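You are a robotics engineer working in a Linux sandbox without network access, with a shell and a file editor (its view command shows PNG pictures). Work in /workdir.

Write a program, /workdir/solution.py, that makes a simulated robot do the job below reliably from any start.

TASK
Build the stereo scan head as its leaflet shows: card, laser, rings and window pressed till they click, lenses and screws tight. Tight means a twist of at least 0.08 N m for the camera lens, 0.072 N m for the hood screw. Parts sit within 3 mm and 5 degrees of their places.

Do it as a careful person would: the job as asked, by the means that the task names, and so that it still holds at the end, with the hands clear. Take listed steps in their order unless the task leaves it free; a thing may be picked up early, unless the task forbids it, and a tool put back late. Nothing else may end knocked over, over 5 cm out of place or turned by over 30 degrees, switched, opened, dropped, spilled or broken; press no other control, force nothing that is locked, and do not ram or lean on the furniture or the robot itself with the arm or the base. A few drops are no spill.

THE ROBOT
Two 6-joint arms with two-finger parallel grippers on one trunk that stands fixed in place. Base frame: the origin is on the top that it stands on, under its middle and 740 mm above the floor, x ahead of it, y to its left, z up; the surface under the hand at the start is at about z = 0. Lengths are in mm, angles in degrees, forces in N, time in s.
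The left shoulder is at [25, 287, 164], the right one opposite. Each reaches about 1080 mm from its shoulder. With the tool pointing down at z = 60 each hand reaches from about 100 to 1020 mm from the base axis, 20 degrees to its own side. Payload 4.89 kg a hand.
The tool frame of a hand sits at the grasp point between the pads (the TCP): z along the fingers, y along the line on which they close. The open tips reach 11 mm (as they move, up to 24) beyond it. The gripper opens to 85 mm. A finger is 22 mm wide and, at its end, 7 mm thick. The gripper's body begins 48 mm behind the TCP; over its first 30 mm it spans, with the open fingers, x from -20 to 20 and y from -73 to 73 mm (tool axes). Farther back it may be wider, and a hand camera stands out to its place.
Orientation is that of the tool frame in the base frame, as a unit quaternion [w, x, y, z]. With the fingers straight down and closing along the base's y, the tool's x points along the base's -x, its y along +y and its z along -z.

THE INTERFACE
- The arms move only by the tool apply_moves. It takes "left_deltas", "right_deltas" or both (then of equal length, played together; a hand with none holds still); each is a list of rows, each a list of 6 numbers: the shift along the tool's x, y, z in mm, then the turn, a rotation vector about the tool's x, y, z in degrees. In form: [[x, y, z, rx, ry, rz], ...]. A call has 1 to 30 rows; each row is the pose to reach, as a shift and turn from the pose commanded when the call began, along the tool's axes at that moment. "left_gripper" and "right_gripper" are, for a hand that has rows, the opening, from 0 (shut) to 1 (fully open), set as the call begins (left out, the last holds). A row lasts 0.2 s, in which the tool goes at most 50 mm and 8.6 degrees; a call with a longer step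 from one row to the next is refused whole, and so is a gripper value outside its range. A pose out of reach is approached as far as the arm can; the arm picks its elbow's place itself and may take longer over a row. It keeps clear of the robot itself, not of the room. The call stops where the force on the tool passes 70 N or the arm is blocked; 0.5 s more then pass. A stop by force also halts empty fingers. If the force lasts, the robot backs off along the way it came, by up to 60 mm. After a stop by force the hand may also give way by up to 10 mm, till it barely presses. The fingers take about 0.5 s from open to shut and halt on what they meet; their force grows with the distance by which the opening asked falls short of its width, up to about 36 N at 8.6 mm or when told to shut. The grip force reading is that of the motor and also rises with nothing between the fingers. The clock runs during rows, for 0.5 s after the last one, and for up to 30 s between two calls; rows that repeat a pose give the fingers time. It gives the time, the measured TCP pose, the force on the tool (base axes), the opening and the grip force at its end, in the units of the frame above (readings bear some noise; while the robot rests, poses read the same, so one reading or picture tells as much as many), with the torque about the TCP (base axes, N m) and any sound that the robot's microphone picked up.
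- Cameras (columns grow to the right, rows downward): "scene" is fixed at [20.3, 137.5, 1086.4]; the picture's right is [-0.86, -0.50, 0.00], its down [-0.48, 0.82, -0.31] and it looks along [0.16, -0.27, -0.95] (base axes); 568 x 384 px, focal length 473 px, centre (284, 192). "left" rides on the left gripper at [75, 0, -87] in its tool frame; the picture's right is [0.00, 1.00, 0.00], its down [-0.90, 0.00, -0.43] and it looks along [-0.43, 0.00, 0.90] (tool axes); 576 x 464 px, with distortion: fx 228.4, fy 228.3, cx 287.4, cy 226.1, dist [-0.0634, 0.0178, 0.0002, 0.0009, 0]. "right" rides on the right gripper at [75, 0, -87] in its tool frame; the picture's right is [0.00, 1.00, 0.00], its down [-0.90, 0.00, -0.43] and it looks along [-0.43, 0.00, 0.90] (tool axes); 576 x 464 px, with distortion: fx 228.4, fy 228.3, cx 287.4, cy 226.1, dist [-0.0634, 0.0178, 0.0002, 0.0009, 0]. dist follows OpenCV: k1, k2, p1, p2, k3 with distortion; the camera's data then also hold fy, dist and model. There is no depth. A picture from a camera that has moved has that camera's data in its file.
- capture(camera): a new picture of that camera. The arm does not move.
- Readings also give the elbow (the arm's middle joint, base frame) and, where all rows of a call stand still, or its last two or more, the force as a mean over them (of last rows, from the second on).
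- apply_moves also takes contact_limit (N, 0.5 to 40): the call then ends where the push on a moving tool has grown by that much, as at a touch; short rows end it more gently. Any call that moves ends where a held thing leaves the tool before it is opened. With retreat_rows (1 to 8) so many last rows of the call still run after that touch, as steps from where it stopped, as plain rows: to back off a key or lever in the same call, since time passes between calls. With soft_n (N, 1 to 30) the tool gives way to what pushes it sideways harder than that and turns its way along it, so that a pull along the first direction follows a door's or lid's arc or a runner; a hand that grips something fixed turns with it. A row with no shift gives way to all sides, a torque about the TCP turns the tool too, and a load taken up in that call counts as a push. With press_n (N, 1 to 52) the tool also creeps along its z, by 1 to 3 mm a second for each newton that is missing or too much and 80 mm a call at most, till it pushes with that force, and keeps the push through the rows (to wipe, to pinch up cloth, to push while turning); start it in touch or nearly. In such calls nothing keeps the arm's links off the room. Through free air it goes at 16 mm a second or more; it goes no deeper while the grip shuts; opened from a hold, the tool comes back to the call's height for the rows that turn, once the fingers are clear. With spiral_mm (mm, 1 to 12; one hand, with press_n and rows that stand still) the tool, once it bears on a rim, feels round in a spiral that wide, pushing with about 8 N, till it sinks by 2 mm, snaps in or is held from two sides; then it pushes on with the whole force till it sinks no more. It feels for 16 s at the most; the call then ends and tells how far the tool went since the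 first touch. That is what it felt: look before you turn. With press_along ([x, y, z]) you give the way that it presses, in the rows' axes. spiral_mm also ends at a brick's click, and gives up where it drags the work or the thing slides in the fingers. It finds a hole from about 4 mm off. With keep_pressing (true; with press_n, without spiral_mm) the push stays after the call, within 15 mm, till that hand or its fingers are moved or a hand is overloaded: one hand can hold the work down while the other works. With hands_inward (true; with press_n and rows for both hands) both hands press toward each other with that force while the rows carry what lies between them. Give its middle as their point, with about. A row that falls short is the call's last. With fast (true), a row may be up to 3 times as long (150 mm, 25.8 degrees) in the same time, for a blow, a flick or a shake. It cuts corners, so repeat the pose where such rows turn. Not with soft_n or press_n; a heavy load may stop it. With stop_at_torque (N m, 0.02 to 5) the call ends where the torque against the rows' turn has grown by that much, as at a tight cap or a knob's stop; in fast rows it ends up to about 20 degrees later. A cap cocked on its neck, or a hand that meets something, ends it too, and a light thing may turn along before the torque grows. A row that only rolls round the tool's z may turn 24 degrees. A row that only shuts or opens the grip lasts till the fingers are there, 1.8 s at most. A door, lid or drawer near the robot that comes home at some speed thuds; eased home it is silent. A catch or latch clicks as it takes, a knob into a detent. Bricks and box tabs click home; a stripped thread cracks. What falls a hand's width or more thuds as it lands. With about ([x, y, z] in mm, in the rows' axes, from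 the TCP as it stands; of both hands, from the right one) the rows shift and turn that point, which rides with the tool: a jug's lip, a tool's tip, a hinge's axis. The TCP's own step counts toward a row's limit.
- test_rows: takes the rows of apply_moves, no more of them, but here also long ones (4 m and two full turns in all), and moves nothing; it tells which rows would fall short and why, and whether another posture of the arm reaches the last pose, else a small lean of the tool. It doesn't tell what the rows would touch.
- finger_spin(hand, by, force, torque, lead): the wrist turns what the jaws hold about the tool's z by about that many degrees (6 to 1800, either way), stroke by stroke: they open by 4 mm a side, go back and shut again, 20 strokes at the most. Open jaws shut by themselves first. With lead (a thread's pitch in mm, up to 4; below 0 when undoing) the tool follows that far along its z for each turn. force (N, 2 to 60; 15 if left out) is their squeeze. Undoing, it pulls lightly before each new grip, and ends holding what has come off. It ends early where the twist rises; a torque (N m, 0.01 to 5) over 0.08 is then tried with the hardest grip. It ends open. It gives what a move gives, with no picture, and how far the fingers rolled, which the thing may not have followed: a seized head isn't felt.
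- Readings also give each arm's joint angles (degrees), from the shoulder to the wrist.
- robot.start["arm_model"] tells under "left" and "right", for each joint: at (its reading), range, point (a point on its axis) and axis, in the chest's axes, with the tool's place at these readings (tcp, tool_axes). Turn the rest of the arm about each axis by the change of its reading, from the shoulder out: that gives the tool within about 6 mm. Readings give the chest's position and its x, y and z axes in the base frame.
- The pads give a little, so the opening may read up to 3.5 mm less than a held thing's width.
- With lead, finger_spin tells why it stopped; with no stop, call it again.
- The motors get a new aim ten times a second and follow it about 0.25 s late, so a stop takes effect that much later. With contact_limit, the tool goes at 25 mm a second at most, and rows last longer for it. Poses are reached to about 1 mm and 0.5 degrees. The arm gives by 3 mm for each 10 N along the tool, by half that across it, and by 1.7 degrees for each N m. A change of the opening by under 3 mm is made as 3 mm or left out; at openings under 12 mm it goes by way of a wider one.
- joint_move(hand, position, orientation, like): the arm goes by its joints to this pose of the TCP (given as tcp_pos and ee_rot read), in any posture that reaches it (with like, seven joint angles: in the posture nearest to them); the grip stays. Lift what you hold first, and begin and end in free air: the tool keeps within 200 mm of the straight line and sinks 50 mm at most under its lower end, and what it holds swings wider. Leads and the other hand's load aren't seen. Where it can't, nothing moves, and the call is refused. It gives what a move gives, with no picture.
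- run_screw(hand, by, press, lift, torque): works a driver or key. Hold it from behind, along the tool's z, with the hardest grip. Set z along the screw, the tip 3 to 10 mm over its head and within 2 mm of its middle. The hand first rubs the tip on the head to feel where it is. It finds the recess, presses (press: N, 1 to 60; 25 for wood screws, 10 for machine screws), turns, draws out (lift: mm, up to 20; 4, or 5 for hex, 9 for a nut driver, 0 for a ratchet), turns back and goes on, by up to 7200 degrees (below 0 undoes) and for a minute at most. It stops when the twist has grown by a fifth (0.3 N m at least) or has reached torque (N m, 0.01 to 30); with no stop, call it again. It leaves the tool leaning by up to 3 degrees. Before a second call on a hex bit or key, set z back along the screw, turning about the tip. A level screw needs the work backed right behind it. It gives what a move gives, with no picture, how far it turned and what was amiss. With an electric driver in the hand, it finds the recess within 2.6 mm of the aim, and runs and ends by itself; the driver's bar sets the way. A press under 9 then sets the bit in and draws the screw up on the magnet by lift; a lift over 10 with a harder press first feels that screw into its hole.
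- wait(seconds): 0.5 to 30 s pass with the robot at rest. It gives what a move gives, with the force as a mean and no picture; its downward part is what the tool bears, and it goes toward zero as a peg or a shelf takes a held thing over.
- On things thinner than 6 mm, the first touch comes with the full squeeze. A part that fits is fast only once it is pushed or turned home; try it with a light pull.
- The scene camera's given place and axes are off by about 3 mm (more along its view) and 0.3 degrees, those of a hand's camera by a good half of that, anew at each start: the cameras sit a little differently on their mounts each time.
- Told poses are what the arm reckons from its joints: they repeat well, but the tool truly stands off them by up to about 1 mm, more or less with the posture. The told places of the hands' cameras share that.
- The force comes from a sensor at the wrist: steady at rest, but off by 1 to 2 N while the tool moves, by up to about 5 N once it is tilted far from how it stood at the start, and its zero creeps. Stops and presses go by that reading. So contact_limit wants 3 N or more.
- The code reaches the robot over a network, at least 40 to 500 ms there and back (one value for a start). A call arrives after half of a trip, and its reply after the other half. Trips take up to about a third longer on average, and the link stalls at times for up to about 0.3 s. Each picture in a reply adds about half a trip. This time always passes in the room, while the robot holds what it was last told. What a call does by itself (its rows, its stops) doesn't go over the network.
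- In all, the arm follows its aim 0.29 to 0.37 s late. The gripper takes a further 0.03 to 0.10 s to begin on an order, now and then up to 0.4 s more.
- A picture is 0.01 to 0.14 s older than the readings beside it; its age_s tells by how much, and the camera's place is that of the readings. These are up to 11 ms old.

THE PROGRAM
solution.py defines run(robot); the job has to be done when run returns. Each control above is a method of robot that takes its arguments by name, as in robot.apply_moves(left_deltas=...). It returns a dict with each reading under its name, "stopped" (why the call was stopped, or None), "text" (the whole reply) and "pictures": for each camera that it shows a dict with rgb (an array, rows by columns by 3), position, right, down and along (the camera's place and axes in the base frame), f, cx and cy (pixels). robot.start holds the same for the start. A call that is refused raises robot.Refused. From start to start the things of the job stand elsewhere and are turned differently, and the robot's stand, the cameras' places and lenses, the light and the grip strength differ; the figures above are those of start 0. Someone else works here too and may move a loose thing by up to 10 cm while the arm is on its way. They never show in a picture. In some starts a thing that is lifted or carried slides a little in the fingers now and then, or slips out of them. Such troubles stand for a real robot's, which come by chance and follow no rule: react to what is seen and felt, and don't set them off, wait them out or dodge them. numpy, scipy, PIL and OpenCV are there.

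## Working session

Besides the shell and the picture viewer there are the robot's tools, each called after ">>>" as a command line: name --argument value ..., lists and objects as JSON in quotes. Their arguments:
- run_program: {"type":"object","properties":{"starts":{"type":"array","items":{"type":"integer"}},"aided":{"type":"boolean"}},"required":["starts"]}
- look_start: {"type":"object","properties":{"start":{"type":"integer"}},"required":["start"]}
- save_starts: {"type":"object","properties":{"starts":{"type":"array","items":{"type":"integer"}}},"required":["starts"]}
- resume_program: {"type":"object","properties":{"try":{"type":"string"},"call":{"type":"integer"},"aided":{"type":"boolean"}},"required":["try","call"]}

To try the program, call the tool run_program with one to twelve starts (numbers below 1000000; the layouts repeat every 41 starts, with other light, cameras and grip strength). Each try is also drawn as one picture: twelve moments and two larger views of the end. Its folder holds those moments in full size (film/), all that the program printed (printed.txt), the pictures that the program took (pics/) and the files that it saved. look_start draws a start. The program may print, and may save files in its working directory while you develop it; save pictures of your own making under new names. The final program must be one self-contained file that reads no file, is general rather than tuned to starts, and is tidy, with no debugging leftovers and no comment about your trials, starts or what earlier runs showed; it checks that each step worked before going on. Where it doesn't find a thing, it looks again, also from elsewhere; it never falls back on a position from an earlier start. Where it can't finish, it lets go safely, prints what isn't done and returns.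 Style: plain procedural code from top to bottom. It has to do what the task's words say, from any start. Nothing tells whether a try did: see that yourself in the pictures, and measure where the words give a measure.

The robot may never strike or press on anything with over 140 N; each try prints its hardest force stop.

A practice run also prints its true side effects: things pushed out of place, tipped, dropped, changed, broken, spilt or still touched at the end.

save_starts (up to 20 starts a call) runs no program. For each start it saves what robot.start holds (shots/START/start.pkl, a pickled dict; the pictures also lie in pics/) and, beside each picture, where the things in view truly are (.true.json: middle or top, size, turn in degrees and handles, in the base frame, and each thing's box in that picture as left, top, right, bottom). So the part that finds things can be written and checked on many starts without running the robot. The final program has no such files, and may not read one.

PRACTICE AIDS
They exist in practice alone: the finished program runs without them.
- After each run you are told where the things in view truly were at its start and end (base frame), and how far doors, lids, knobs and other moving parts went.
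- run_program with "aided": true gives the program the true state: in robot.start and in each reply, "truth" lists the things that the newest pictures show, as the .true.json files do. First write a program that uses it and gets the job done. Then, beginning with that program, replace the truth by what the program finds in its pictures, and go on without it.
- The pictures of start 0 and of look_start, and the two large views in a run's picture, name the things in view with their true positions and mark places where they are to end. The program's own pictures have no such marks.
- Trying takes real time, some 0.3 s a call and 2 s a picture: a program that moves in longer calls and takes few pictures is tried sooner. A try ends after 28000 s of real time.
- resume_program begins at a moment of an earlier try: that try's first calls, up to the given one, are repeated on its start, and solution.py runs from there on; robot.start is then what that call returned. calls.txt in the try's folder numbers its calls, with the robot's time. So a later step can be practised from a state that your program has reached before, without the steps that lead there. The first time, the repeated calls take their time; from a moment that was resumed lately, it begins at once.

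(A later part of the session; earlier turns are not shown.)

```bash
cd /workdir && cat src/c_vision.py; cat dev/drive.py dev/dbg.py dev/full.py dev/x3.py; cat dev/off.py dev/hv.py
```

```text
# ---------------------------------------------------------------- pictures and model fitting

# How the layers of a picture (red, green, blue, coolness) change from the background to each colour.
DARKER, COOLER = (-0.33, -0.34, -0.33, 0), (0, 0, 0, 3.0)
TINTS = {"dark": DARKER, "shade": DARKER, "hole": DARKER, "metal": np.negative(DARKER), "open": np.negative(DARKER),
         "steel": COOLER, "light": COOLER, "slate": COOLER, "grey": (-1.3, -0.34, 0.65, 0), "red": (1.0, -1.0, 0.0, 0), "copper": (0.8, 0, -0.8, 0),
         "blue": (-1.0, 0.0, 1.0, 0), "green": (-0.6, 1.0, -0.4, 0), "yellow": (0.5, 0.5, -1.0, 0)}
FULL = {"uint8": np.float32(255), "int16": np.float32(4096)}    # pictures are kept as whole numbers; these stand for 1
LOWEST_ROW = 340                                                # below it a hand camera sees little but its gripper
mount = {hand: np.eye(4) for hand in HANDS}                     # where each camera truly is, from its told pose


def develop(picture, hand, tool, opening):
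    """A hand camera's picture, scaled so that the bright bench is neutral and about 1.

    Its layers are red, green, blue and coolness: blueness whatever the brightness, which shows no shadows.
    """
    axes = np.array([picture["right"], picture["down"], picture["along"]], float).T
    shot = {"hand": hand, "tool": tool, "opening": opening, "layers": picture["rgb"].astype(np.uint8),
            "told": frame(picture["position"], Rotation.from_matrix(axes).as_matrix()),
            "focal": np.array([picture["f"], picture.get("fy", picture["f"])]),
            "centre": np.array([picture["cx"], picture["cy"]]), "dist": np.array(picture.get("dist", np.zeros(5)))}
    rgb = shot["layers"] / np.float32(255)
    ground = np.mgrid[0:560:10, -460:300:10, 0:1].reshape(3, -1).T
    pixels = project(shot, ground[in_view(shot, ground)])
    tones = sample(shot["layers"], pixels[None])[0] if len(pixels) > 150 else rgb[:250:4, ::4].reshape(-1, 3)
    white = np.median(tones[tones.sum(1) >= np.percentile(tones.sum(1), 60)], axis=0)
    rgb = cv2.GaussianBlur(rgb / np.maximum(white, 0.13), (0, 0), 0.6)
    coolness = (rgb[..., 2] - rgb[..., :2].mean(2)) / (rgb.mean(2) + 0.1)
    shot["layers"] = np.int16(np.dstack([rgb, coolness]) * FULL["int16"])
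    return shot


def camera(shot):
    return shot["told"] @ mount[shot["hand"]]


def project(shot, points, eye=None):
    """Pixels of base-frame points; those behind the camera or far off its view land outside."""
    local = carry(inverse(camera(shot) if eye is None else eye), points)
    x, y = np.moveaxis(local[..., :2] / np.maximum(local[..., 2:], 1e-3), -1, 0)
    k1, k2, p1, p2, k3 = shot["dist"]
    square = np.minimum(x * x + y * y, 4.0)
    radial = 1 + square * (k1 + square * (k2 + square * k3))
    bent = np.stack([x * radial + 2 * p1 * x * y + p2 * (square + 2 * x * x),
                     y * radial + p1 * (square + 2 * y * y) + 2 * p2 * x * y], -1)
    return np.clip(bent * shot["focal"] + shot["centre"], -1e4, 1e4)


def sample(image, pixels):
    pixels = pixels.astype(np.float32)
    values = cv2.remap(image, pixels[..., 0], pixels[..., 1], cv2.INTER_LINEAR, borderMode=cv2.BORDER_REPLICATE)
    return values / FULL[image.dtype.name]


def in_view(shot, points, screens=(), border=4):
    """Which points are in the picture and not behind the gripper or one of the screens."""
    pixels = project(shot, points)
    height, width = shot["layers"].shape[:2]
    seen = (pixels > border).all(1) & (pixels < (width - border, height - border)).all(1)
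    eye = camera(shot)[:3, 3]
    for pose, solids in [(shot["tool"], gripper_solids(shot["opening"])), *screens]:
        back = inverse(pose)
        local_eye, local = carry(back, eye), carry(back, points)
        for solid in solids:
            enter, leave = ray_span(solid, local_eye, local, -1.2)
            seen &= ~((enter < leave) & (leave > 0) & (enter < 1.0))
    return seen


def visible_edges(model, pose, shot, screens=(), spacing=2.0):
    """The model's edge points that this picture should show: points, tangents, normals, colours."""
    eye = carry(inverse(pose), camera(shot)[:3, 3])
    found = []
    for kind, solids in ((outline, model["solids"]), (rim, model.get("marks", ()))):
        for solid in solids:
            if not solid["edged"]:
                continue
            points, tangents, normals = kind(solid, eye, spacing)
            keep = np.ones(len(points), bool)
            for other in model["solids"]:
                if other is not solid and len(points):
                    enter, leave = ray_span(other, eye, points, 0.15 if kind is rim else -0.1)
                    alike = kind is outline and other["colour"] == solid["colour"]
                    keep &= ~((enter < leave) & ((enter < 1) | alike))
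            colours = np.tile(TINTS[solid["colour"]], (len(points), 1))
            found.append(np.c_[points, tangents, normals, colours][keep])
    edges = np.vstack(found)
    return edges[in_view(shot, carry(pose, edges[:, :3]), screens)] if len(edges) else edges


def match_edges(shot, pose, edges, reach):
    """For each edge point, the nearby step in its colour: pixel, direction across, strength."""
    at = project(shot, carry(pose, edges[:, :3]))
    along = unit(project(shot, carry(pose, edges[:, :3] + 0.1 * edges[:, 3:6])) - at)
    across = np.c_[-along[:, 1], along[:, 0]]
    outward = project(shot, carry(pose, edges[:, :3] + 0.1 * edges[:, 6:9])) - at
    across *= np.where((across * outward).sum(1) < 0, -1, 1)[:, None]
    steps = np.arange(-reach - 1.5, reach + 1.51, 0.5)
    line = at[:, None] + steps[:, None] * across[:, None]
    colour = sum(sample(shot["layers"], line + side * along[:, None]) for side in (-1, 0, 1)) / 3
    level = (colour * edges[:, None, 9:]).sum(2)
    drop, steps = level[:, :-4] - level[:, 4:], steps[2:-2]
    peak = (drop[:, 1:-1] >= drop[:, :-2]) & (drop[:, 1:-1] >= drop[:, 2:])
    merit = np.where(peak, drop[:, 1:-1], 0) * np.exp(-0.5 * (steps[1:-1] / reach) ** 2)
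    best, rows = merit.argmax(1) + 1, np.arange(len(at))
    before, top, after = drop[rows, best - 1], drop[rows, best], drop[rows, best + 1]
    offset = steps[best] + 0.25 * np.clip((after - before) / np.maximum(2 * top - before - after, 1e-6), -1, 1)
    return at + offset[:, None] * across, across, np.where(merit.max(1) > 0, top, 0), offset


def fit(model, pose, shots, slack, pivot=None, reaches=(6, 4, 2.5, 2), screens=(), calibrate=False):
    """Move pose till the model's edges lie on those in the pictures.

    slack: how far it may be off, in the axes of pivot (three shifts, three turns). With
    calibrate the camera's place on its mount is refined too. Returns the pose, the share
    of edge points that were found in place, and how many were in view.
    """
    pivot = shift(*pose[:3, 3]) if pivot is None else pivot
    local, hand = inverse(pivot) @ pose, shots[0]["hand"]
    slack = np.r_[slack, 0.4, [2.0, 2.0, 2.0, 0.25, 0.25, 0.25] if calibrate else np.zeros(6)]
    free = np.flatnonzero(slack)
    change = np.r_[np.zeros(7), untwist(mount[hand])]
    share = count = 0
    for reach in reaches:
        pose = pivot @ twist(change[:6]) @ local
        matches = []
        for shot in shots:
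            edges = visible_edges(model, pose, shot, screens)
            if len(edges):
                matches.append((shot, edges[:, :3], *match_edges(shot, pose, edges, reach)))
        count = sum(len(match[1]) for match in matches)
        if count < 8:
            return pose, 0.0, count
        strength = np.concatenate([match[4] for match in matches])
        trust = np.clip(strength / 0.12 - 0.15, 0, 1)

        def misfit(values):
            moved, parts = pivot @ twist(values[:6]) @ local, []
            for shot, points, pixels, across, _, _ in matches:
                eye = shot["told"] @ twist(values[7:]) if calibrate else None
                parts.append(((project(shot, carry(moved, points), eye) - pixels) * across).sum(1))
            return np.concatenate(parts) + values[6]

        error = misfit(change)
        slopes = np.array([misfit(change + 0.01 * np.eye(13)[i]) - error for i in free]).T / 0.01
        step = np.zeros(len(free))
        for scale in (reach / 2, reach / 3, reach / 5, reach / 5):
            weight = trust / (1 + ((error + slopes @ step) / scale) ** 2) ** 2
            normal = slopes.T @ (slopes * weight[:, None]) + np.diag(slack[free] ** -2.0)
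            step = -np.linalg.solve(normal, slopes.T @ (weight * error) + change[free] / slack[free] ** 2)
        change[free] += step
        share = float(np.mean(trust * (np.abs(error + slopes @ step) < 1.0)))
        if calibrate:
            mount[hand] = twist(change[7:])
    return pivot @ twist(change[:6]) @ local, share, count


def rays(shot, pixels):
    """Directions (camera axes, z = 1) of these pixels."""
    (fx, fy), (cx, cy) = shot["focal"], shot["centre"]
    matrix = np.array([[fx, 0, cx], [0, fy, cy], [0, 0, 1]])
    flat = cv2.undistortPoints(np.float32(pixels).reshape(-1, 1, 2), matrix, shot["dist"])[:, 0]
    return np.c_[flat, np.ones(len(flat))]


def unhidden(shot):
    """The picture's pixels that neither the hand nor its load covers (1, else 0)."""
    if "unhidden" not in shot:
        height, width = LOWEST_ROW, shot["layers"].shape[1]
        pixels = np.mgrid[1.5:height:4, 1.5:width:4][::-1].reshape(2, -1).T
        seen = in_view(shot, carry(camera(shot), 400 * rays(shot, pixels)), shot.get("load", ()), border=0)
        seen = cv2.resize(cv2.erode(np.float32(seen.reshape(height // 4, -1)), np.ones((3, 3))), (width, height))
        shot["unhidden"] = cv2.copyMakeBorder(np.uint8(255 * seen[2:-2, 2:-2]), 2, 2, 2, 2, cv2.BORDER_CONSTANT)
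    return shot["unhidden"]
_ts=take_stock; CNT=[0]
def take_stock(robot):
    CNT[0]+=1
    if CNT[0]>4 or now['clock']>LIMIT[0]: raise SystemExit('too many surveys')
    _ts(robot)
_ds=do_step
def do_step(robot,kind,seat):
    i=len(fitted()); log('=====',i,kind,robot.n); ok=_ds(robot,kind,seat); save_state(robot,f'{i}'); return ok
_run=run
def run(robot):
    t=time.time(); _run(Spy(robot)); note('cpu',time.process_time(),'real',time.time()-t)
def resume(robot,path,last=99):
    robot=Spy(robot); take_in(robot.start); load_state(robot,path)
    steps=[("chassis", shift()), *STEPS][len(fitted()):last+1]
    while steps and do_step(robot,*steps[0]): steps.pop(0)
    clear_hands(robot); print('left',[k for k,_ in steps])
_adv=advance; LIMIT=[2700]
def advance(robot,kind,seat):
    if now['clock']>LIMIT[0]: raise SystemExit('clock limit')
    _adv(robot,kind,seat)
"""development wrapper: logging robot, truth helpers"""
exec(open('/workdir/dev/lib.py').read())
NAMES={'scan head chassis':'chassis','copper heat sink':'sink','camera module':'module','scan head hood':'hood','circuit card':'card','laser module':'laser','camera lens':'lens','lamp ring':'ring','laser window':'window','cross screwdriver':'driver','hood screw':'screw','card and screw holder':'holder'}
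STD=('clock','left_tcp','right_tcp','left_ee','right_ee','left_ft','right_ft','left_wrist','right_wrist','left_width','right_width','left_finger','right_finger','left_joint','right_joint','left_elbow','right_elbow','chest','left joints allow','right joints allow')
LOG=open('log.txt','a',buffering=1)
def log(*a): print(*a,file=LOG)
SHOTS=[]; TRUTH={}
class Spy:
    def __init__(s,r): s.r=r; s.start=r.start; s.Refused=r.Refused; s.n=0
    def __getattr__(s,name):
        f=getattr(s.r,name)
        def call(**k):
            s.n+=1; r=f(**k)
            if 'truth' in r: TRUTH['last']=r['truth']
            if name in('capture','test_rows'): return r
            hs=[h for h in HANDS if h+'_deltas' in k or k.get('hand')==h] or HANDS
            extra=' | '.join(l for l in r['text'].split('\n') if not l.startswith(STD) and not l.startswith('truth'))
            opts={a:(len(b) if a.endswith('deltas') else b) for a,b in k.items()}
            log(f"#{s.n} {r['clock']} {name} {opts}",*[f"{h[0]}:{r[h+'_tcp_pos']} F{r[h+'_ft_force']} w{r[h+'_width']}" for h in hs],extra,'STOP:'+str(r['stopped']) if r['stopped'] else '')
            return r
        return call
_snap=snap
def snap(robot,hand):
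    s=_snap(robot,hand); s['n']=robot.n; s['tools']={h:tool(h) for h in HANDS}; s['openings']={h:opening(h) for h in HANDS}
    s['by']=sys._getframe(1).f_code.co_name; s['truth']=TRUTH.get('last'); s['mount']={h:mount[h].copy() for h in HANDS}
    os.makedirs('sh',exist_ok=True); pickle.dump(s,open(f"sh/{robot.n:04d}.pkl",'wb'))
    log(f"#{robot.n} snap {hand} by {s['by']}")
    return s
def fmt(T): return f"{T[:3,3]} z{T[:3,2].round(3).tolist()} yaw {heading(T[:3,0]):.1f}"
def truth_of(start):
    seen={}
    for c in ['scene','left','right']:
        for t in json.load(open(f'/workdir/shots/{start}/pics/000_{c}.true.json'))['things']: seen[(t['name'],tuple(t['centre']))]=t
    return list(seen.values())
def wedge(x,y,yaw):
    T=shift(x,y,0)@turn(z=yaw+90)
    return (T@shift(-96.5,0,0)@turn(y=27),[block(20,420,0,297,x=10)])
def save_state(robot,tag):
    pickle.dump(dict(n=robot.n,things=things,held={h:next((i for i,t in enumerate(things) if t is held[h]),None) for h in HANDS},mount=mount,aim=aim,bench=bench),open(f'state_{tag}.pkl','wb')); log('STATE',tag,'call',robot.n)
def load_state(robot,path):
    d=pickle.load(open(path,'rb')); things[:]=d['things']; mount.update(d['mount']); aim.update(d['aim']); bench.update(d['bench']); robot.n=d['n']
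    for h in HANDS: held[h]=None if d['held'][h] is None else things[d['held'][h]]
    if fitted(): add_to_head(fitted()[-1],fitted()[-1]['seat'])
def note(*a): log('  >',*[np.round(x,2) if isinstance(x,(float,np.floating,np.ndarray)) else x for x in a])
def truth_list():
    t=TRUTH.get('last') or []
    return t['things'] if isinstance(t,dict) else t
def audit():
    """compare beliefs with the newest truth"""
    out=[]
    for t in things:
        c=carry(pose_of(t),(0,0,max(s['middle'][2]+s['half'][2] for s in MODELS[t['kind']]['solids'])/2))
        m=[u for u in truth_list() if NAMES.get(u['name'])==t['kind']]
        if m:
            u=min(m,key=lambda u:np.linalg.norm(c-u['centre'])); d=np.array(u['centre'])-c
            if t['state']=='held': log('  TRUE held',t['kind'],'off in tool axes',np.round(tool(next(h for h in HANDS if held[h] is t))[:3,:3].T@d,1),'tilt',u['tilt'],'believed',round(angle_between(pose_of(t)[:3,2],UP),1))
_snap2=snap
def snap(robot,hand):
    s=_snap(robot,hand); s['n']=robot.n; s['tools']={h:tool(h) for h in HANDS}; s['openings']={h:opening(h) for h in HANDS}
    s['by']=sys._getframe(1).f_code.co_name; s['truth']=TRUTH.get('last'); s['mount']={h:mount[h].copy() for h in HANDS}
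    s['things']=[dict(t,pose=pose_of(t)) for t in things]
    os.makedirs('sh',exist_ok=True); pickle.dump(s,open(f"sh/{robot.n:04d}.pkl",'wb'))
    log(f"#{robot.n} snap {hand} by {s['by']}")
    if held[hand] and 'last' in TRUTH: audit()
    return s
exec(open('/workdir/dev/dbg.py').read())
exec(open('/workdir/dev/drive.py').read())
exec(open('/workdir/dev/dbg.py').read())
exec(open('/workdir/dev/drive.py').read())
LIMIT[0]=850
_bg=bench_grips; MODE=['direct']
def bench_grips(thing):
    g=_bg(thing)
    return [x for x in g if x[1]!=9] if MODE[0]=='over' and thing['kind']=='screw' and abs(thing['pose'][2,2])<0.9 else g
_tg=tighten; N=[0]
def tighten(robot,thing,seat):
    N[0]+=1
    if len(fitted())==3: return _tg(robot,thing,seat)
    add_to_head(thing,seat)
def run(robot):
    robot=Spy(robot); start_up(robot); seed=int(os.getcwd().split('start')[-1])
    do_step(robot,'chassis',shift()); do_step(robot,*STEPS[5])
    for i in (0,1):
        MODE[0]=['direct','over'][i]; note('MODE',MODE[0]); do_step(robot,*STEPS[6+(i+seed)%2])
"""offline: load a saved state"""
exec(open('/workdir/dev/lib.py').read())
def note(*a): print('  >',*[np.round(x,2) if isinstance(x,(float,np.floating,np.ndarray)) else x for x in a])
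def put(h,T,w=40):
    q=solve_arm(h,T) if T.ndim==2 else T; T=place_arm(h,q)[0][0]
    x,y,z,ww=Rotation.from_matrix(T[:3,:3]).as_quat(); now.update({h+'_tcp_pos':T[:3,3],h+'_ee_rot':[ww,x,y,z],h+'_joint angles':np.insert(q,2,0),h+'_width':w}); aim[h]=T
def state(run,tag):
    d=pickle.load(open(sorted(glob.glob(f'/workdir/runs/{run}*'),key=len)[0]+f'/state_{tag}.pkl','rb')); things[:]=d['things']; mount.update(d['mount']); bench.update(d['bench'])
    for h in HANDS: held[h]=None if d['held'][h] is None else things[d['held'][h]]; put(h,d['aim'][h] if solve_arm(h,d['aim'][h]) is not None else PARKS[0])
    if fitted(): add_to_head(fitted()[-1],fitted()[-1]['seat'])
def why(hand,pose,width,skip=()):
    q=solve_arm(hand,pose)
    if q is None: return 'no ik'
    c,r,l=arm_balls(hand,q,width); pad=r+np.where(np.arange(len(r))<l,6,np.clip(r-8,0,4)); out={}
    for t in standing(*skip): out[t['kind']]=min(out.get(t['kind'],999),min((distance_to(s,carry(inverse(t['pose']),c[0,3:]))-pad[3:]).min() for s in MODELS[t['kind']]['solids']))
    d=clutter_distance(c[0,3:])-pad[3:]; out['clutter@'+str(c[0,3+d.argmin()].round())]=d.min(); out['total']=room(hand,[pose],width,skip=skip)
    return q.round(),[(k,round(v,1)) for k,v in sorted(out.items(),key=lambda kv:kv[1])[:3]]
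exec(open('/workdir/dev/lib.py').read())
def restore(s):
    mount.update(s['mount']); things[:]=[dict(t) for t in s['things']]
    F=fitted()
    if F: add_to_head(F[-1],F[-1]['seat'])
def true_head(s):
    t=[u for u in s['truth'] if u['name'] in('scan head chassis',)]
    return t and (t[0]['centre'][:2],t[0]['yaw'])
if __name__=='__main__' and sys.argv[0].endswith('hv.py'):
    ims=[]
    for s in lsh(sys.argv[1]):
        if s['by']=='line_up' and (len(sys.argv)<3 or str(s['n']) in sys.argv[2].split(',')):
            restore(s); pose,share,count=fit(MODELS['head'],head_pose(),[s],(3,3,0,0,0,2),reaches=(7,4,2.5,2),screens=s['load'])
            print(s['n'],round(share,2),count,pose[:2,3],round(heading(pose[:3,0]),1),true_head(s))
            ims.append(overlay(s,[(MODELS['head'],pose)],s=2,half=(150,170),screens=s['load']))
    grid(ims[:6],3)
```

```bash
cd /workdir; cat dev/sm dev/lg dev/rep dev/ed.py dev/build
```

```text
#!/bin/bash
# short summary of a run: notes only.  usage: sm RUN [exclude-regex] [width]
d=$(ls -d /workdir/runs/$1 2>/dev/null || ls -d /workdir/runs/$1* | tail -1)
grep -E "^(  >|  TRUE|=====|.*STOP:[^s])" $d/log.txt | grep -Ev "> found|finger_spin|${2:-zzzz}" | sed 's/[| ]*stops so far: [0-9]*, the hardest at [0-9]* N//; s/left_mean force[^|]*| right_mean force: \[[^]]*\]//; s/apply_moves //; s/_deltas//; s/  */ /g; s/ off in tool axes//' | cut -c1-${3:-150}
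#!/bin/bash
d=$(ls -d /workdir/runs/$1 2>/dev/null || ls -d /workdir/runs/$1* | tail -1)
sed 's/[| ]*stops so far: [0-9]*, the hardest at [0-9]* N//; s/left_mean force[^|]*| right_mean force: \[[^]]*\]//; s/apply_moves //; s/_deltas//; s/: the force on the tool changed by as much as was asked; the commanded.*/ TOUCH/; s/STOP:stopped in row.*//' $d/log.txt | cut -c1-${2:-240}
#!/bin/bash
# one line per step for each start of a run
for d in $(ls -d /workdir/runs/$1* | sort -V); do python3 - $d <<'PY'
import sys,re
L=open(sys.argv[1]+'/log.txt').read().split('\n'); out=[]; cur=None; t=0
for l in L:
    m=re.match(r'#\d+ ([\d.]+) ',l)
    if m: t=float(m[1])
    if l.startswith('====='): cur=dict(k=l.split()[2][:3],t=t,p=0,x=''); out.append(cur)
    if cur is None: continue
    cur['e']=t
    if '> probe' in l: cur['p']+=1
    if '> TROUBLE' in l: cur['x']+='!'
    if '> SLID' in l: cur['x']+='s'
    if 'passed its limit' in l or 'blocked' in l: cur['x']+='F'
    if 'out of reach' in l: cur['x']+='R'
    if '> stiff' in l: cur['x']+='q'
    if 'by look_round' in l and cur['k']!='cha': cur['x']+='l'
def sq(x): return ''.join(c+(str(x.count(c)) if x.count(c)>1 else '') for c in dict.fromkeys(x))
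print(sys.argv[1].split('/')[-1][4:],*[f"{c['k']}{c['e']-c['t']:.0f}"+(f"p{c['p']}" if c['p']>1 else '')+sq(c['x']) for c in out],*[l.split('real')[1] for l in L if '> cpu' in l])
PY
done
import sys
def ed(name,*pairs):
    p='/workdir/src/'+name; s=open(p).read()
    for a,b in zip(pairs[::2],pairs[1::2]):
        assert s.count(a)==1,(name,s.count(a),a); s=s.replace(a,b)
    open(p,'w').write(s)
def defn(name,fn,text):
    """replace (or delete) a top-level function"""
    import re
    p='/workdir/src/'+name; s=open(p).read()
    m=re.search(r'^def '+fn+r'\(.*?(?=^\S|\Z)',s,re.S|re.M)
    m=re.search(r'^def '+fn+r'\(.*\n(?:(?:[ \t].*)?\n)*',s,re.M); assert m,fn
    tail=s[m.end():]
    open(p,'w').write(s[:m.start()]+(text.strip('\n')+'\n'+('\n\n' if tail else '') if text.strip() else '')+tail)
#!/usr/bin/env python3
"""build the self-contained file from src/ -> path given (default /workdir/final.py)"""
import glob,re,sys
head=open('/workdir/dev/header.txt').read()
text=''.join(open(f).read() for f in sorted(glob.glob('/workdir/src/*.py')) if 'a0_' not in f)
text=''.join(l for l in text.splitlines(True) if not re.match(r'\s*note\(',l))
out=sys.argv[1] if len(sys.argv)>1 else '/workdir/final.py'
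open(out,'w').write(head+text); compile(head+text,out,'exec')
print(out,len((head+text).splitlines()),'lines; long:',sum(len(l)>130 for l in text.splitlines()))
```

```bash
cd /workdir && dev/sm 034_start3 'zzzz' 170 | sed -n 1,90p
```

```text
===== 0 chassis 2
 > calibrated left chassis 0.93 [ 0.75 0.88 -0.78 0.19 -0.04 0.11]
 > calibrated right chassis 0.93 [-1.58 1.44 -3.23 -0.13 0.02 0.17]
 > close chassis [0.87 0.76 0.87 0.76 0.87 0.75] 0.65 [ 0.75 -0.45 0. 0. 0. -0.09]
===== 1 hood 80
 > way hood right 59.31 True 74 0.0
 > close hood [0.94 0.38 0.74 0.45 0.77 0.44] 0.99 [-1.37 0.29 0. 0. 0. -0.21]
 > short -0.07 [-0.11 -0. 0.07 0. 0. 0.15]
 > rose 0.3
 TRUE held hood [ 1.3 0.1 -0.3] tilt 0 believed 0.3
 > head 0.93 1 419 [ 0.53 0.55 0. 0. 0. -0.05]
 > touch 6.2
 > probe [0. 0.] [-0.38 0.12] -0.3
 > top -0.62
 > fitted hood -0.62
 > head 0.95 1 365 [1.66 0.55 0. 0. 0. 0.25]
 > MODE direct
===== 2 screw 105
 > way screw right 30.67 False 20 0.0
 > close screw [0.81 0.46 0.69 0.5 0.41 0.38] 0.94 [-0.08 0.41 -0.74 0.75 0. -0.08]
 > short -0.18 [ 0.54 0.17 0.18 0.09 -0.07 -0.28]
 > rose 0.2
 > TROUBLE the screw slipped out of the right hand
 > way screw right 53.52 True 25 45.0
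 > TROUBLE the right hand finds no free way
 > way screw right 40.39 True 25 45.0
 > TROUBLE the right hand finds no free way
 > TROUBLE the right hand finds no free way
 > way screw right 26.39 True 25 45.0
 > TROUBLE the right hand finds no free way
 > way screw left 22.39 False 20 0.0
 > TROUBLE the left hand finds no free way
 > TROUBLE the right hand finds no free way
 > way screw right 12.39 True 25 45.0
 > TROUBLE the right hand finds no free way
 > way screw left 8.39 False 20 0.0
 > TROUBLE the left hand finds no free way
 > TROUBLE the right hand finds no free way
 > way screw left 6.89 False 20 40.0
 > close screw [0.75 0.5 0.75 0.58 0.51 0.37] 0.95 [ 0.07 -0.58 0.67 -0. 0. 0. ]
 > short -0.15 [-0.24 -0.06 -0.01 -0.04 0.04 -0.09]
 > rose 0.0
 > way screw left 55.06 True 25 45.0
 > close screw [0.73 0.46 0.78 0.38 0.35] 0.9 [-0.11 -0.68 -0.99 0.13 -0. -0.01]
 > short -0.29 [-0.35 0.31 0.06 -0.11 0.12 -0.23]
 > rose 0.2
 > TROUBLE the left hand finds no free way
 > TROUBLE the left hand finds no free way
 > TROUBLE the left hand finds no free way
 > TROUBLE the left hand finds no free way
 > TROUBLE the left hand finds no free way
 > TROUBLE the left hand finds no free way
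 > TROUBLE the left hand finds no free way
```

```bash
cd /workdir && dev/sm 034_start9 'touch|probe' 170 | sed -n 1,110p
```

```text
===== 0 chassis 2
 > calibrated left chassis 0.94 [-1.89 0. 1.19 0.12 0.08 0.06]
 > calibrated right chassis 0.96 [ 0.95 0.06 -2.48 -0.05 0.03 0.16]
 > close chassis [0.95 0.75 0.95 0.75 0.95 0.76] 0.74 [ 0.61 -1.12 0. 0. 0. -0.17]
===== 1 hood 80
 > way hood right 57.65 True 74 0.0
 > close hood [0.96 0.39 0.76 0.4 0.79 0.46] 1.0 [ 0.1 -1.35 0. 0. 0. -0.29]
 > short -0.67 [-0.17 -0.15 0.67 -0.01 0.16 0.19]
 > rose 0.3
 TRUE held hood [-0.3 0.1 -0.1] tilt 0 believed 0.3
 > head 1.04 1 415 [ 0.08 -0.08 0. 0. 0. 0.07]
 > top -0.52
 > fitted hood -0.52
 > head 0.98 1 359 [ 0.19 0.17 0. 0. 0. -0.02]
 > MODE direct
===== 2 screw 102
 > way screw right 54.52 True 25 45.0
 > close screw [0.7 0.42 0.66 0.46 0.23 0.15] 0.91 [ 0.06 -1.12 0.58 -2.99 0. 0.32]
 > short -0.39 [-0.18 0.08 0.37 -0.09 0.08 -0.02]
 > rose 0.2
 TRUE held screw [ 0.5 0.6 -1.1] tilt 2 believed 0.0
 > head 0.86 7 576 [ 0.64 -0.83 0. 0. 0. -0.02]
 > fitted screw 0.0
 > MODE over
===== 3 screw 133
 > way screw left 24.18 False 20 0.0
 > close screw [0.8 0.51 0.83 0.52] 0.96 [-0.02 -1.82 -0.22 -1.15 -0. 0.12]
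 > short 0.72 [ 0.33 0.07 -0.72 -0.11 0.23 0.16]
 > TROUBLE the left hand missed the screw
 > way screw left 11.13 False 20 0.0
 > close screw [0. 0. 0.75 0.57 0.11] 0.92 [ 6.14 24.42 56.52 -25.02 -0. 2.72]
 > way screw left 16.7 False 20 0.0
 > close screw [0.81 0.55 0.83 0.56 0.26] 0.92 [ 0.05 0.22 0.42 0.84 0. -0.09]
 > short 0.52 [-0.04 0.36 -0.52 -0.31 0.15 -0.23]
 > rose -0.1
 > TROUBLE the right hand finds no free way
 > TROUBLE the right hand finds no free way
 > TROUBLE the right hand finds no free way
 > TROUBLE the right hand finds no free way
 > TROUBLE the right hand finds no free way
 > TROUBLE the right hand finds no free way
 > TROUBLE the right hand finds no free way
 > TROUBLE the right hand finds no free way
 > TROUBLE the right hand finds no free way
 > TROUBLE the screw slipped out of the left hand
 > head 0.91 1 2472 [-0.35 1.72 0. 0. 0. 0.36]
 > way screw right 33.22 False 20 0.0
 > close screw [0.85 0.62 0.85 0.84 0.83 0.66 0.66 0.6 0.12] 0.91 [ 0.09 -0.49 0.79 0.29 -0. -0.03]
 > short -0.28 [0.26 0.31 0.28 0. 0.23 0.38]
 > rose 0.2
 > handover [-0.86 -0.44 -0.06 -0. 0.17 -0.1 ]
 TRUE held screw [-1.2 -0.3 2.2] tilt 0 believed 0.3
 > head 0.98 1 347 [-0.36 -0.01 0. 0. 0. -0.13]
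 > fitted screw 0.0
 > head 0.94 1 365 [ 0.13 -0.31 0. 0. 0. -0.04]
 > top 4.58
 > top -0.25
 > spin the twist at the wrist rose to the torque asked for [ -0.04 -0.23 0.1 0.08 0.08 -30.5 ]
 > top -0.32
 > tightened screw True -0.06
 > head 0.98 1 366 [-0.18 2.61 0. 0. 0. -1.2 ]
```

```bash
cd /workdir && dev/lg 034_start3 200 | sed -n '/===== 2/,$p' | grep -v "by survey" | head -70
```

```text
===== 2 screw 105
  > way screw right 30.67 False 20 0.0
#106 197.6 {'right': 1, 'right_gripper': 0.23529411764705882} r:[270.1, 3.2, 122.9] F[0.3, -0.1, -0.8] w20.0  
#107 200.3 {'right': 9} r:[54.6, -153.8, 74.1] F[0.1, 0.1, -0.2] w20.0  
#108 snap right by approach
  > close screw [0.81 0.46 0.69 0.5  0.41 0.38] 0.94 [-0.08  0.41 -0.74  0.75  0.   -0.08]
#109 202.0 {'right': 1} r:[54.9, -153.6, 65.9] F[-0.1, -0.5, 0.4] w20.0  
#110 204.2 {'right': 5, 'contact_limit': 5} r:[54.7, -152.8, 32.4] F[-0.4, -0.1, 0.4] w20.0  
#111 206.4 {'right': 8, 'contact_limit': 3} r:[55.0, -152.0, 24.2] F[-0.2, -0.6, 0.9] w20.0 stopped in row 8 (right hand) TOUCH
  > short -0.18 [ 0.54  0.17  0.18  0.09 -0.07 -0.28]
#112 207.7 {'right': 1, 'right_gripper': 0.0} r:[55.0, -152.0, 24.4] F[0.1, -0.4, 0.9] w4.0  
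  > rose 0.2
#113 209.6 {'right': 5} r:[54.4, -153.2, 78.3] F[0.1, -0.1, -0.5] w0.0  
  > TROUBLE the screw slipped out of the right hand
#114 211.4 {'right': 1, 'right_gripper': 0.10588235294117647} r:[54.4, -153.1, 78.3] F[0.2, -0.1, -0.7] w10.1  
#115 213.3 {'right': 5} r:[71.4, -190.8, 169.8] F[-0.7, -0.1, -0.4] w10.1  
#116 snap right by look_round
#117 218.3 {'right': 19} r:[71.6, -138.4, 169.5] F[-0.3, -0.8, -0.3] w10.1  
#118 snap right by look_round
#119 223.3 {'right': 19} r:[26.8, -164.5, 169.9] F[0.3, 0.2, -0.1] w10.1  
#120 snap right by look_round
  > found screw 0.86 [  34.56 -265.79    1.98] [-0.47  0.88  0.11]
  > way screw right 53.52 True 25 45.0
#121 228.5 {'right': 1, 'right_gripper': 0.29411764705882354} r:[26.8, -164.5, 169.9] F[0.2, 0.2, -0.1] w24.8  
#122 235.0 {'right': 29} r:[-48.1, -152.8, 127.2] F[0.0, 0.6, 0.1] w24.8 right hand out of reach, approached as far as the arm can: row 26 (row 26: the arm would meet the robot's body; short by 14.0 m
#123 236.1 {'right': 2} r:[-48.1, -152.8, 127.2] F[-0.2, 0.7, 0.5] w24.8 right hand out of reach, approached as far as the arm can: row 1 (row 1: the arm would meet the robot's body; short by 15.0 mm 
#124 242.5 {'left': 27} l:[18.8, 579.0, 728.4] F[0.1, -0.3, 0.3] w8.8  
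#125 243.6 {'right': 5} r:[-48.2, -152.8, 127.2] F[0.1, 0.7, 0.1] w24.8 right hand out of reach, approached as far as the arm can: row 1 (row 1: the arm would meet the robot's body; short by 11.0 mm a
#126 244.6 {'right': 2} r:[-48.2, -152.8, 127.2] F[0.2, 0.7, 0.3] w24.8 right hand out of reach, approached as far as the arm can: row 1 (row 1: the arm would meet the robot's body; short by 15.0 mm a
#127 246.1 {'right': 30} r:[-48.2, -152.8, 127.2] F[0.0, 0.7, -0.1] w24.8 right hand out of reach, approached as far as the arm can: row 1 (row 1: the arm would meet the robot's body; short by 15.0 mm
#128 247.1 {'right': 2} r:[-48.2, -152.8, 127.2] F[0.0, 0.9, 0.1] w24.8 right hand out of reach, approached as far as the arm can: row 1 (row 1: the arm would meet the robot's body; short by 15.0 mm a
#129 248.2 {'right': 5} r:[-48.2, -152.8, 127.2] F[-0.1, 0.7, -0.1] w24.8 right hand out of reach, approached as far as the arm can: row 1 (row 1: the arm would meet the robot's body; short by 11.0 mm
#130 249.2 {'right': 2} r:[-48.2, -152.8, 127.2] F[-0.1, 0.6, 0.3] w24.8 right hand out of reach, approached as far as the arm can: row 1 (row 1: the arm would meet the robot's body; short by 15.0 mm 
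  > TROUBLE the right hand finds no free way
  > way screw right 40.39 True 25 45.0
#131 251.1 {'right': 1, 'right_gripper': 0.29411764705882354} r:[-48.2, -152.8, 127.2] F[0.1, 0.5, 0.1] w24.8  
#132 252.2 {'right': 5} r:[-48.2, -152.8, 127.2] F[0.1, 0.6, -0.1] w24.8 right hand out of reach, approached as far as the arm can: row 1 (row 1: the arm would meet the robot's body; short by 11.0 mm 
#133 253.3 {'right': 2} r:[-48.2, -152.8, 127.2] F[0.1, 0.5, 0.2] w24.8 right hand out of reach, approached as far as the arm can: row 1 (row 1: the arm would meet the robot's body; short by 15.0 mm a
#134 254.3 {'right': 5} r:[-48.2, -152.8, 127.2] F[0.3, 0.7, 0.1] w24.8 right hand out of reach, approached as far as the arm can: row 1 (row 1: the arm would meet the robot's body; short by 11.0 mm a
#135 255.4 {'right': 2} r:[-48.2, -152.8, 127.2] F[0.2, 0.5, -0.1] w24.8 right hand out of reach, approached as far as the arm can: row 1 (row 1: the arm would meet the robot's body; short by 15.0 mm 
#136 257.0 {'right': 30} r:[-48.2, -152.8, 127.2] F[-0.1, 0.9, 0.1] w24.8 right hand out of reach, approached as far as the arm can: row 1 (row 1: the arm would meet the robot's body; short by 15.0 mm
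#137 258.1 {'right': 2} r:[-48.2, -152.8, 127.2] F[0.0, 0.9, 0.2] w24.8 right hand out of reach, approached as far as the arm can: row 1 (row 1: the arm would meet the robot's body; short by 15.0 mm a
#138 259.1 {'right': 5} r:[-48.2, -152.8, 127.2] F[0.2, 0.8, 0.0] w24.8 right hand out of reach, approached as far as the arm can: row 1 (row 1: the arm would meet the robot's body; short by 11.0 mm a
#139 260.2 {'right': 2} r:[-48.2, -152.8, 127.2] F[0.2, 0.9, 0.0] w24.8 right hand out of reach, approached as far as the arm can: row 1 (row 1: the arm would meet the robot's body; short by 15.0 mm a
  > TROUBLE the right hand finds no free way
#140 261.2 {'left': 1, 'left_gripper': 0.10588235294117647} l:[18.7, 579.1, 728.4] F[0.4, -0.4, 0.5] w8.8  
#141 267.2 {'left': 25} l:[415.9, 266.9, 456.4] F[-1.3, -1.2, -0.9] w8.8  
#142 269.1 {'left': 5} l:[358.0, 172.9, 361.8] F[-1.9, -1.7, -0.6] w8.8  
#144 270.7 {'left': 2} l:[357.4, 127.8, 362.3] F[-2.0, -1.8, -0.4] w8.8  
#146 273.5 {'left': 8} l:[494.0, 160.4, 213.7] F[-1.4, -0.2, 0.1] w8.8  
#148 275.0 {'left': 2} l:[493.9, 115.6, 213.3] F[-0.4, 1.1, 0.2] w8.8  
#150 277.4 {'left': 6} l:[415.9, -14.2, 212.8] F[0.1, 0.6, 0.0] w8.8  
#152 278.9 {'left': 2} l:[415.8, -59.2, 213.0] F[-0.6, 0.6, -0.2] w8.8  
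#154 281.1 {'left': 5} l:[356.9, 5.6, 212.9] F[-0.4, 0.1, -0.1] w8.8  
#156 282.7 {'left': 2} l:[356.4, -39.7, 213.3] F[-0.1, 0.1, -0.5] w8.8  
#158 285.5 {'left': 8} l:[161.7, 35.5, 212.4] F[-0.4, 0.5, 0.3] w8.8  
#160 287.1 {'left': 2} l:[161.9, -10.1, 212.6] F[-0.1, 0.9, 0.6] w8.8  
#162 289.9 {'left': 7} l:[141.7, 180.9, 212.4] F[-0.1, -0.2, 0.6] w8.8  
#164 291.6 {'left': 2} l:[141.7, 135.8, 212.7] F[-0.4, 0.6, -0.2] w8.8  
#166 294.4 {'left': 8} l:[320.3, 227.7, 213.5] F[0.3, 0.2, -0.4] w8.8  
#168 296.0 {'left': 2} l:[320.3, 182.2, 212.7] F[0.6, 0.1, -0.5] w8.8  
#170 299.8 {'left': 13} l:[437.9, 482.5, 466.7] F[-0.4, -0.6, -0.9] w8.8  
#171 301.0 {'right': 1, 'right_gripper': 0.10588235294117647} r:[-48.1, -152.8, 127.2] F[0.0, 1.0, 0.5] w10.1  
#172 302.5 {'right': 30} r:[-48.1, -152.8, 127.2] F[-0.2, 0.4, 0.4] w10.1 right hand out of reach, approached as far as the arm can: row 1 (row 1: the arm would meet the robot's body; short by 15.0 mm
#173 303.5 {'right': 2} r:[-48.1, -152.8, 127.2] F[-0.1, 0.8, 0.3] w10.1 right hand out of reach, approached as far as the arm can: row 1 (row 1: the arm would meet the robot's body; short by 15.0 mm 
#174 309.9 {'left': 27} l:[18.1, 579.5, 725.7] F[0.3, 0.2, -0.1] w8.8  
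#175 311.3 {'right': 30} r:[-48.2, -152.8, 127.2] F[-0.2, 0.9, 0.3] w10.1 right hand out of reach, approached as far as the arm can: row 1 (row 1: the arm would meet the robot's body; short by 15.0 mm
#176 312.4 {'right': 2} r:[-48.2, -152.8, 127.2] F[-0.3, 0.5, 0.3] w10.1 right hand out of reach, approached as far as the arm can: row 1 (row 1: the arm would meet the robot's body; short by 15.0 mm 
#177 313.8 {'right': 30} r:[-48.1, -152.8, 127.1] F[-0.2, 0.6, 0.1] w10.1 right hand out of reach, approached as far as the arm can: row 1 (row 1: the arm would meet the robot's body; short by 15.0 mm
#178 314.9 {'right': 2} r:[-48.2, -152.8, 127.1] F[0.1, 0.8, 0.3] w10.1 right hand out of reach, approached as far as the arm can: row 1 (row 1: the arm would meet the robot's body; short by 15.0 mm a
```

```bash
cd /workdir && dev/lg 034_start9 200 | sed -n '/===== 3/,$p' | grep -v "by survey" | sed -n 24,75p
```

```text
#149 323.2 {'left': 1, 'left_gripper': 0.23529411764705882} l:[201.6, -296.4, 73.8] F[0.2, 0.2, -0.9] w20.0  
#150 325.5 {'left': 7} l:[162.4, -247.3, 74.0] F[0.3, 0.1, 0.5] w20.0  
#151 snap left by approach
  > close screw [0.81 0.55 0.83 0.56 0.26] 0.92 [ 0.05  0.22  0.42  0.84  0.   -0.09]
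#152 327.2 {'left': 1} l:[162.5, -247.3, 66.2] F[0.1, 0.2, 0.5] w20.0  
#153 329.5 {'left': 5, 'contact_limit': 5} l:[162.6, -247.0, 32.1] F[0.4, 0.3, 0.4] w20.0  
#154 331.7 {'left': 8, 'contact_limit': 3} l:[162.4, -246.9, 24.9] F[0.5, 0.1, 1.1] w20.0 stopped in row 8 (left hand) TOUCH
  > short 0.52 [-0.04  0.36 -0.52 -0.31  0.15 -0.23]
#155 332.9 {'left': 1, 'left_gripper': 0.0} l:[162.4, -246.9, 24.8] F[0.5, 0.1, 0.6] w4.0  
  > rose -0.1
#156 334.7 {'left': 5} l:[162.3, -246.7, 78.5] F[0.4, 0.2, 0.0] w4.0  
#157 336.2 {'right': 1, 'right_gripper': 0.27058823529411763} r:[16.7, -578.8, 726.4] F[0.5, 0.1, -1.1] w23.1  
#158 342.1 {'left': 25} l:[328.3, -70.8, 115.3] F[3.2, -0.2, 0.1] w4.0  
#159 360.5 {'right': 24} r:[436.8, -484.2, 465.5] F[1.3, -0.3, -0.5] w22.9  
  > TROUBLE the right hand finds no free way
#160 364.9 {'right': 1, 'right_gripper': 0.27058823529411763} r:[436.8, -484.1, 465.5] F[1.3, -0.1, -0.7] w22.9  
#161 370.4 {'right': 23} r:[17.5, -578.9, 726.5] F[1.2, 0.2, -0.7] w22.9  
#162 371.9 {'left': 3} l:[328.2, -70.9, 115.2] F[3.2, -0.2, 0.3] w4.0  
#163 390.9 {'right': 30} r:[445.8, -528.7, 492.7] F[1.1, 0.1, -0.3] w22.9  
#164 392.1 {'right': 2} r:[437.5, -483.4, 467.1] F[0.9, 0.8, -0.1] w22.9  
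  > TROUBLE the right hand finds no free way
#165 396.4 {'right': 1, 'right_gripper': 0.27058823529411763} r:[437.6, -483.4, 467.0] F[0.9, 0.9, 0.0] w22.9  
#166 403.8 {'right': 30} r:[12.1, -583.7, 728.6] F[0.9, 0.0, -0.3] w22.9  
#167 404.8 {'right': 1} r:[17.6, -577.7, 726.9] F[0.6, 0.7, -0.8] w22.9  
#168 406.2 {'left': 3} l:[327.9, -70.8, 116.2] F[3.3, -0.4, 0.6] w4.0  
#169 425.5 {'right': 27} r:[437.7, -482.8, 467.1] F[1.1, 0.4, -0.2] w22.9  
  > TROUBLE the right hand finds no free way
#170 430.2 {'right': 1, 'right_gripper': 0.27058823529411763} r:[437.6, -483.1, 467.2] F[1.0, 0.4, -0.2] w22.9  
#171 437.5 {'right': 30} r:[42.3, -637.6, 806.2] F[1.6, 1.6, -0.4] w22.9  
#172 440.3 {'right': 10} r:[17.7, -577.9, 726.6] F[1.2, 0.5, -0.3] w22.9  
#173 441.7 {'left': 3} l:[327.5, -70.2, 116.0] F[3.3, -0.1, -0.2] w3.5  
#174 459.0 {'right': 22} r:[437.6, -482.8, 466.8] F[0.6, 0.5, -0.2] w22.9  
  > TROUBLE the right hand finds no free way
#175 464.0 {'right': 1, 'right_gripper': 0.27058823529411763} r:[437.5, -483.1, 466.7] F[0.9, 0.5, -0.1] w22.9  
#176 471.1 {'right': 30} r:[-34.1, -626.0, 699.8] F[0.5, 0.6, -0.8] w22.9  
#177 472.7 {'right': 4} r:[17.4, -578.1, 726.8] F[0.8, 0.4, -0.6] w22.9  
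#178 474.2 {'left': 3} l:[327.5, -70.1, 116.0] F[3.0, -0.2, -0.1] w3.5  
#179 494.7 {'right': 30} r:[466.9, -600.9, 515.0] F[1.0, 0.1, -0.7] w22.9  
#180 496.4 {'right': 4} r:[437.4, -482.8, 467.1] F[1.0, 0.1, -0.1] w22.9  
  > TROUBLE the right hand finds no free way
#181 501.1 {'right': 1, 'right_gripper': 0.27058823529411763} r:[437.4, -482.8, 467.3] F[1.0, 0.3, 0.1] w22.9  
#182 508.1 {'right': 30} r:[19.6, -581.8, 721.3] F[1.1, 0.9, 0.1] w22.9  
#183 509.1 {'right': 1} r:[17.5, -577.5, 726.6] F[1.2, 0.4, -0.8] w22.9  
#184 510.6 {'left': 3} l:[327.4, -70.2, 116.0] F[2.9, -0.1, -0.3] w3.5  
#185 530.5 {'right': 30} r:[446.6, -570.4, 510.3] F[0.9, 0.0, -0.4] w22.9  
#186 532.1 {'right': 4} r:[437.1, -482.5, 466.4] F[1.2, 0.6, -0.3] w22.9  
  > TROUBLE the right hand finds no free way
#187 537.1 {'right': 1, 'right_gripper': 0.27058823529411763} r:[437.2, -482.6, 466.4] F[1.2, 0.9, -0.4] w22.9  
#188 544.3 {'right': 29} r:[17.6, -577.8, 726.5] F[0.8, 0.5, -0.1] w22.9  
#189 545.7 {'left': 3} l:[327.4, -70.2, 116.0] F[3.0, 0.3, -0.2] w3.5  
#190 566.0 {'right': 26} r:[437.4, -481.6, 466.3] F[0.7, 0.4, -0.1] w22.9  
  > TROUBLE the right hand finds no free way
```

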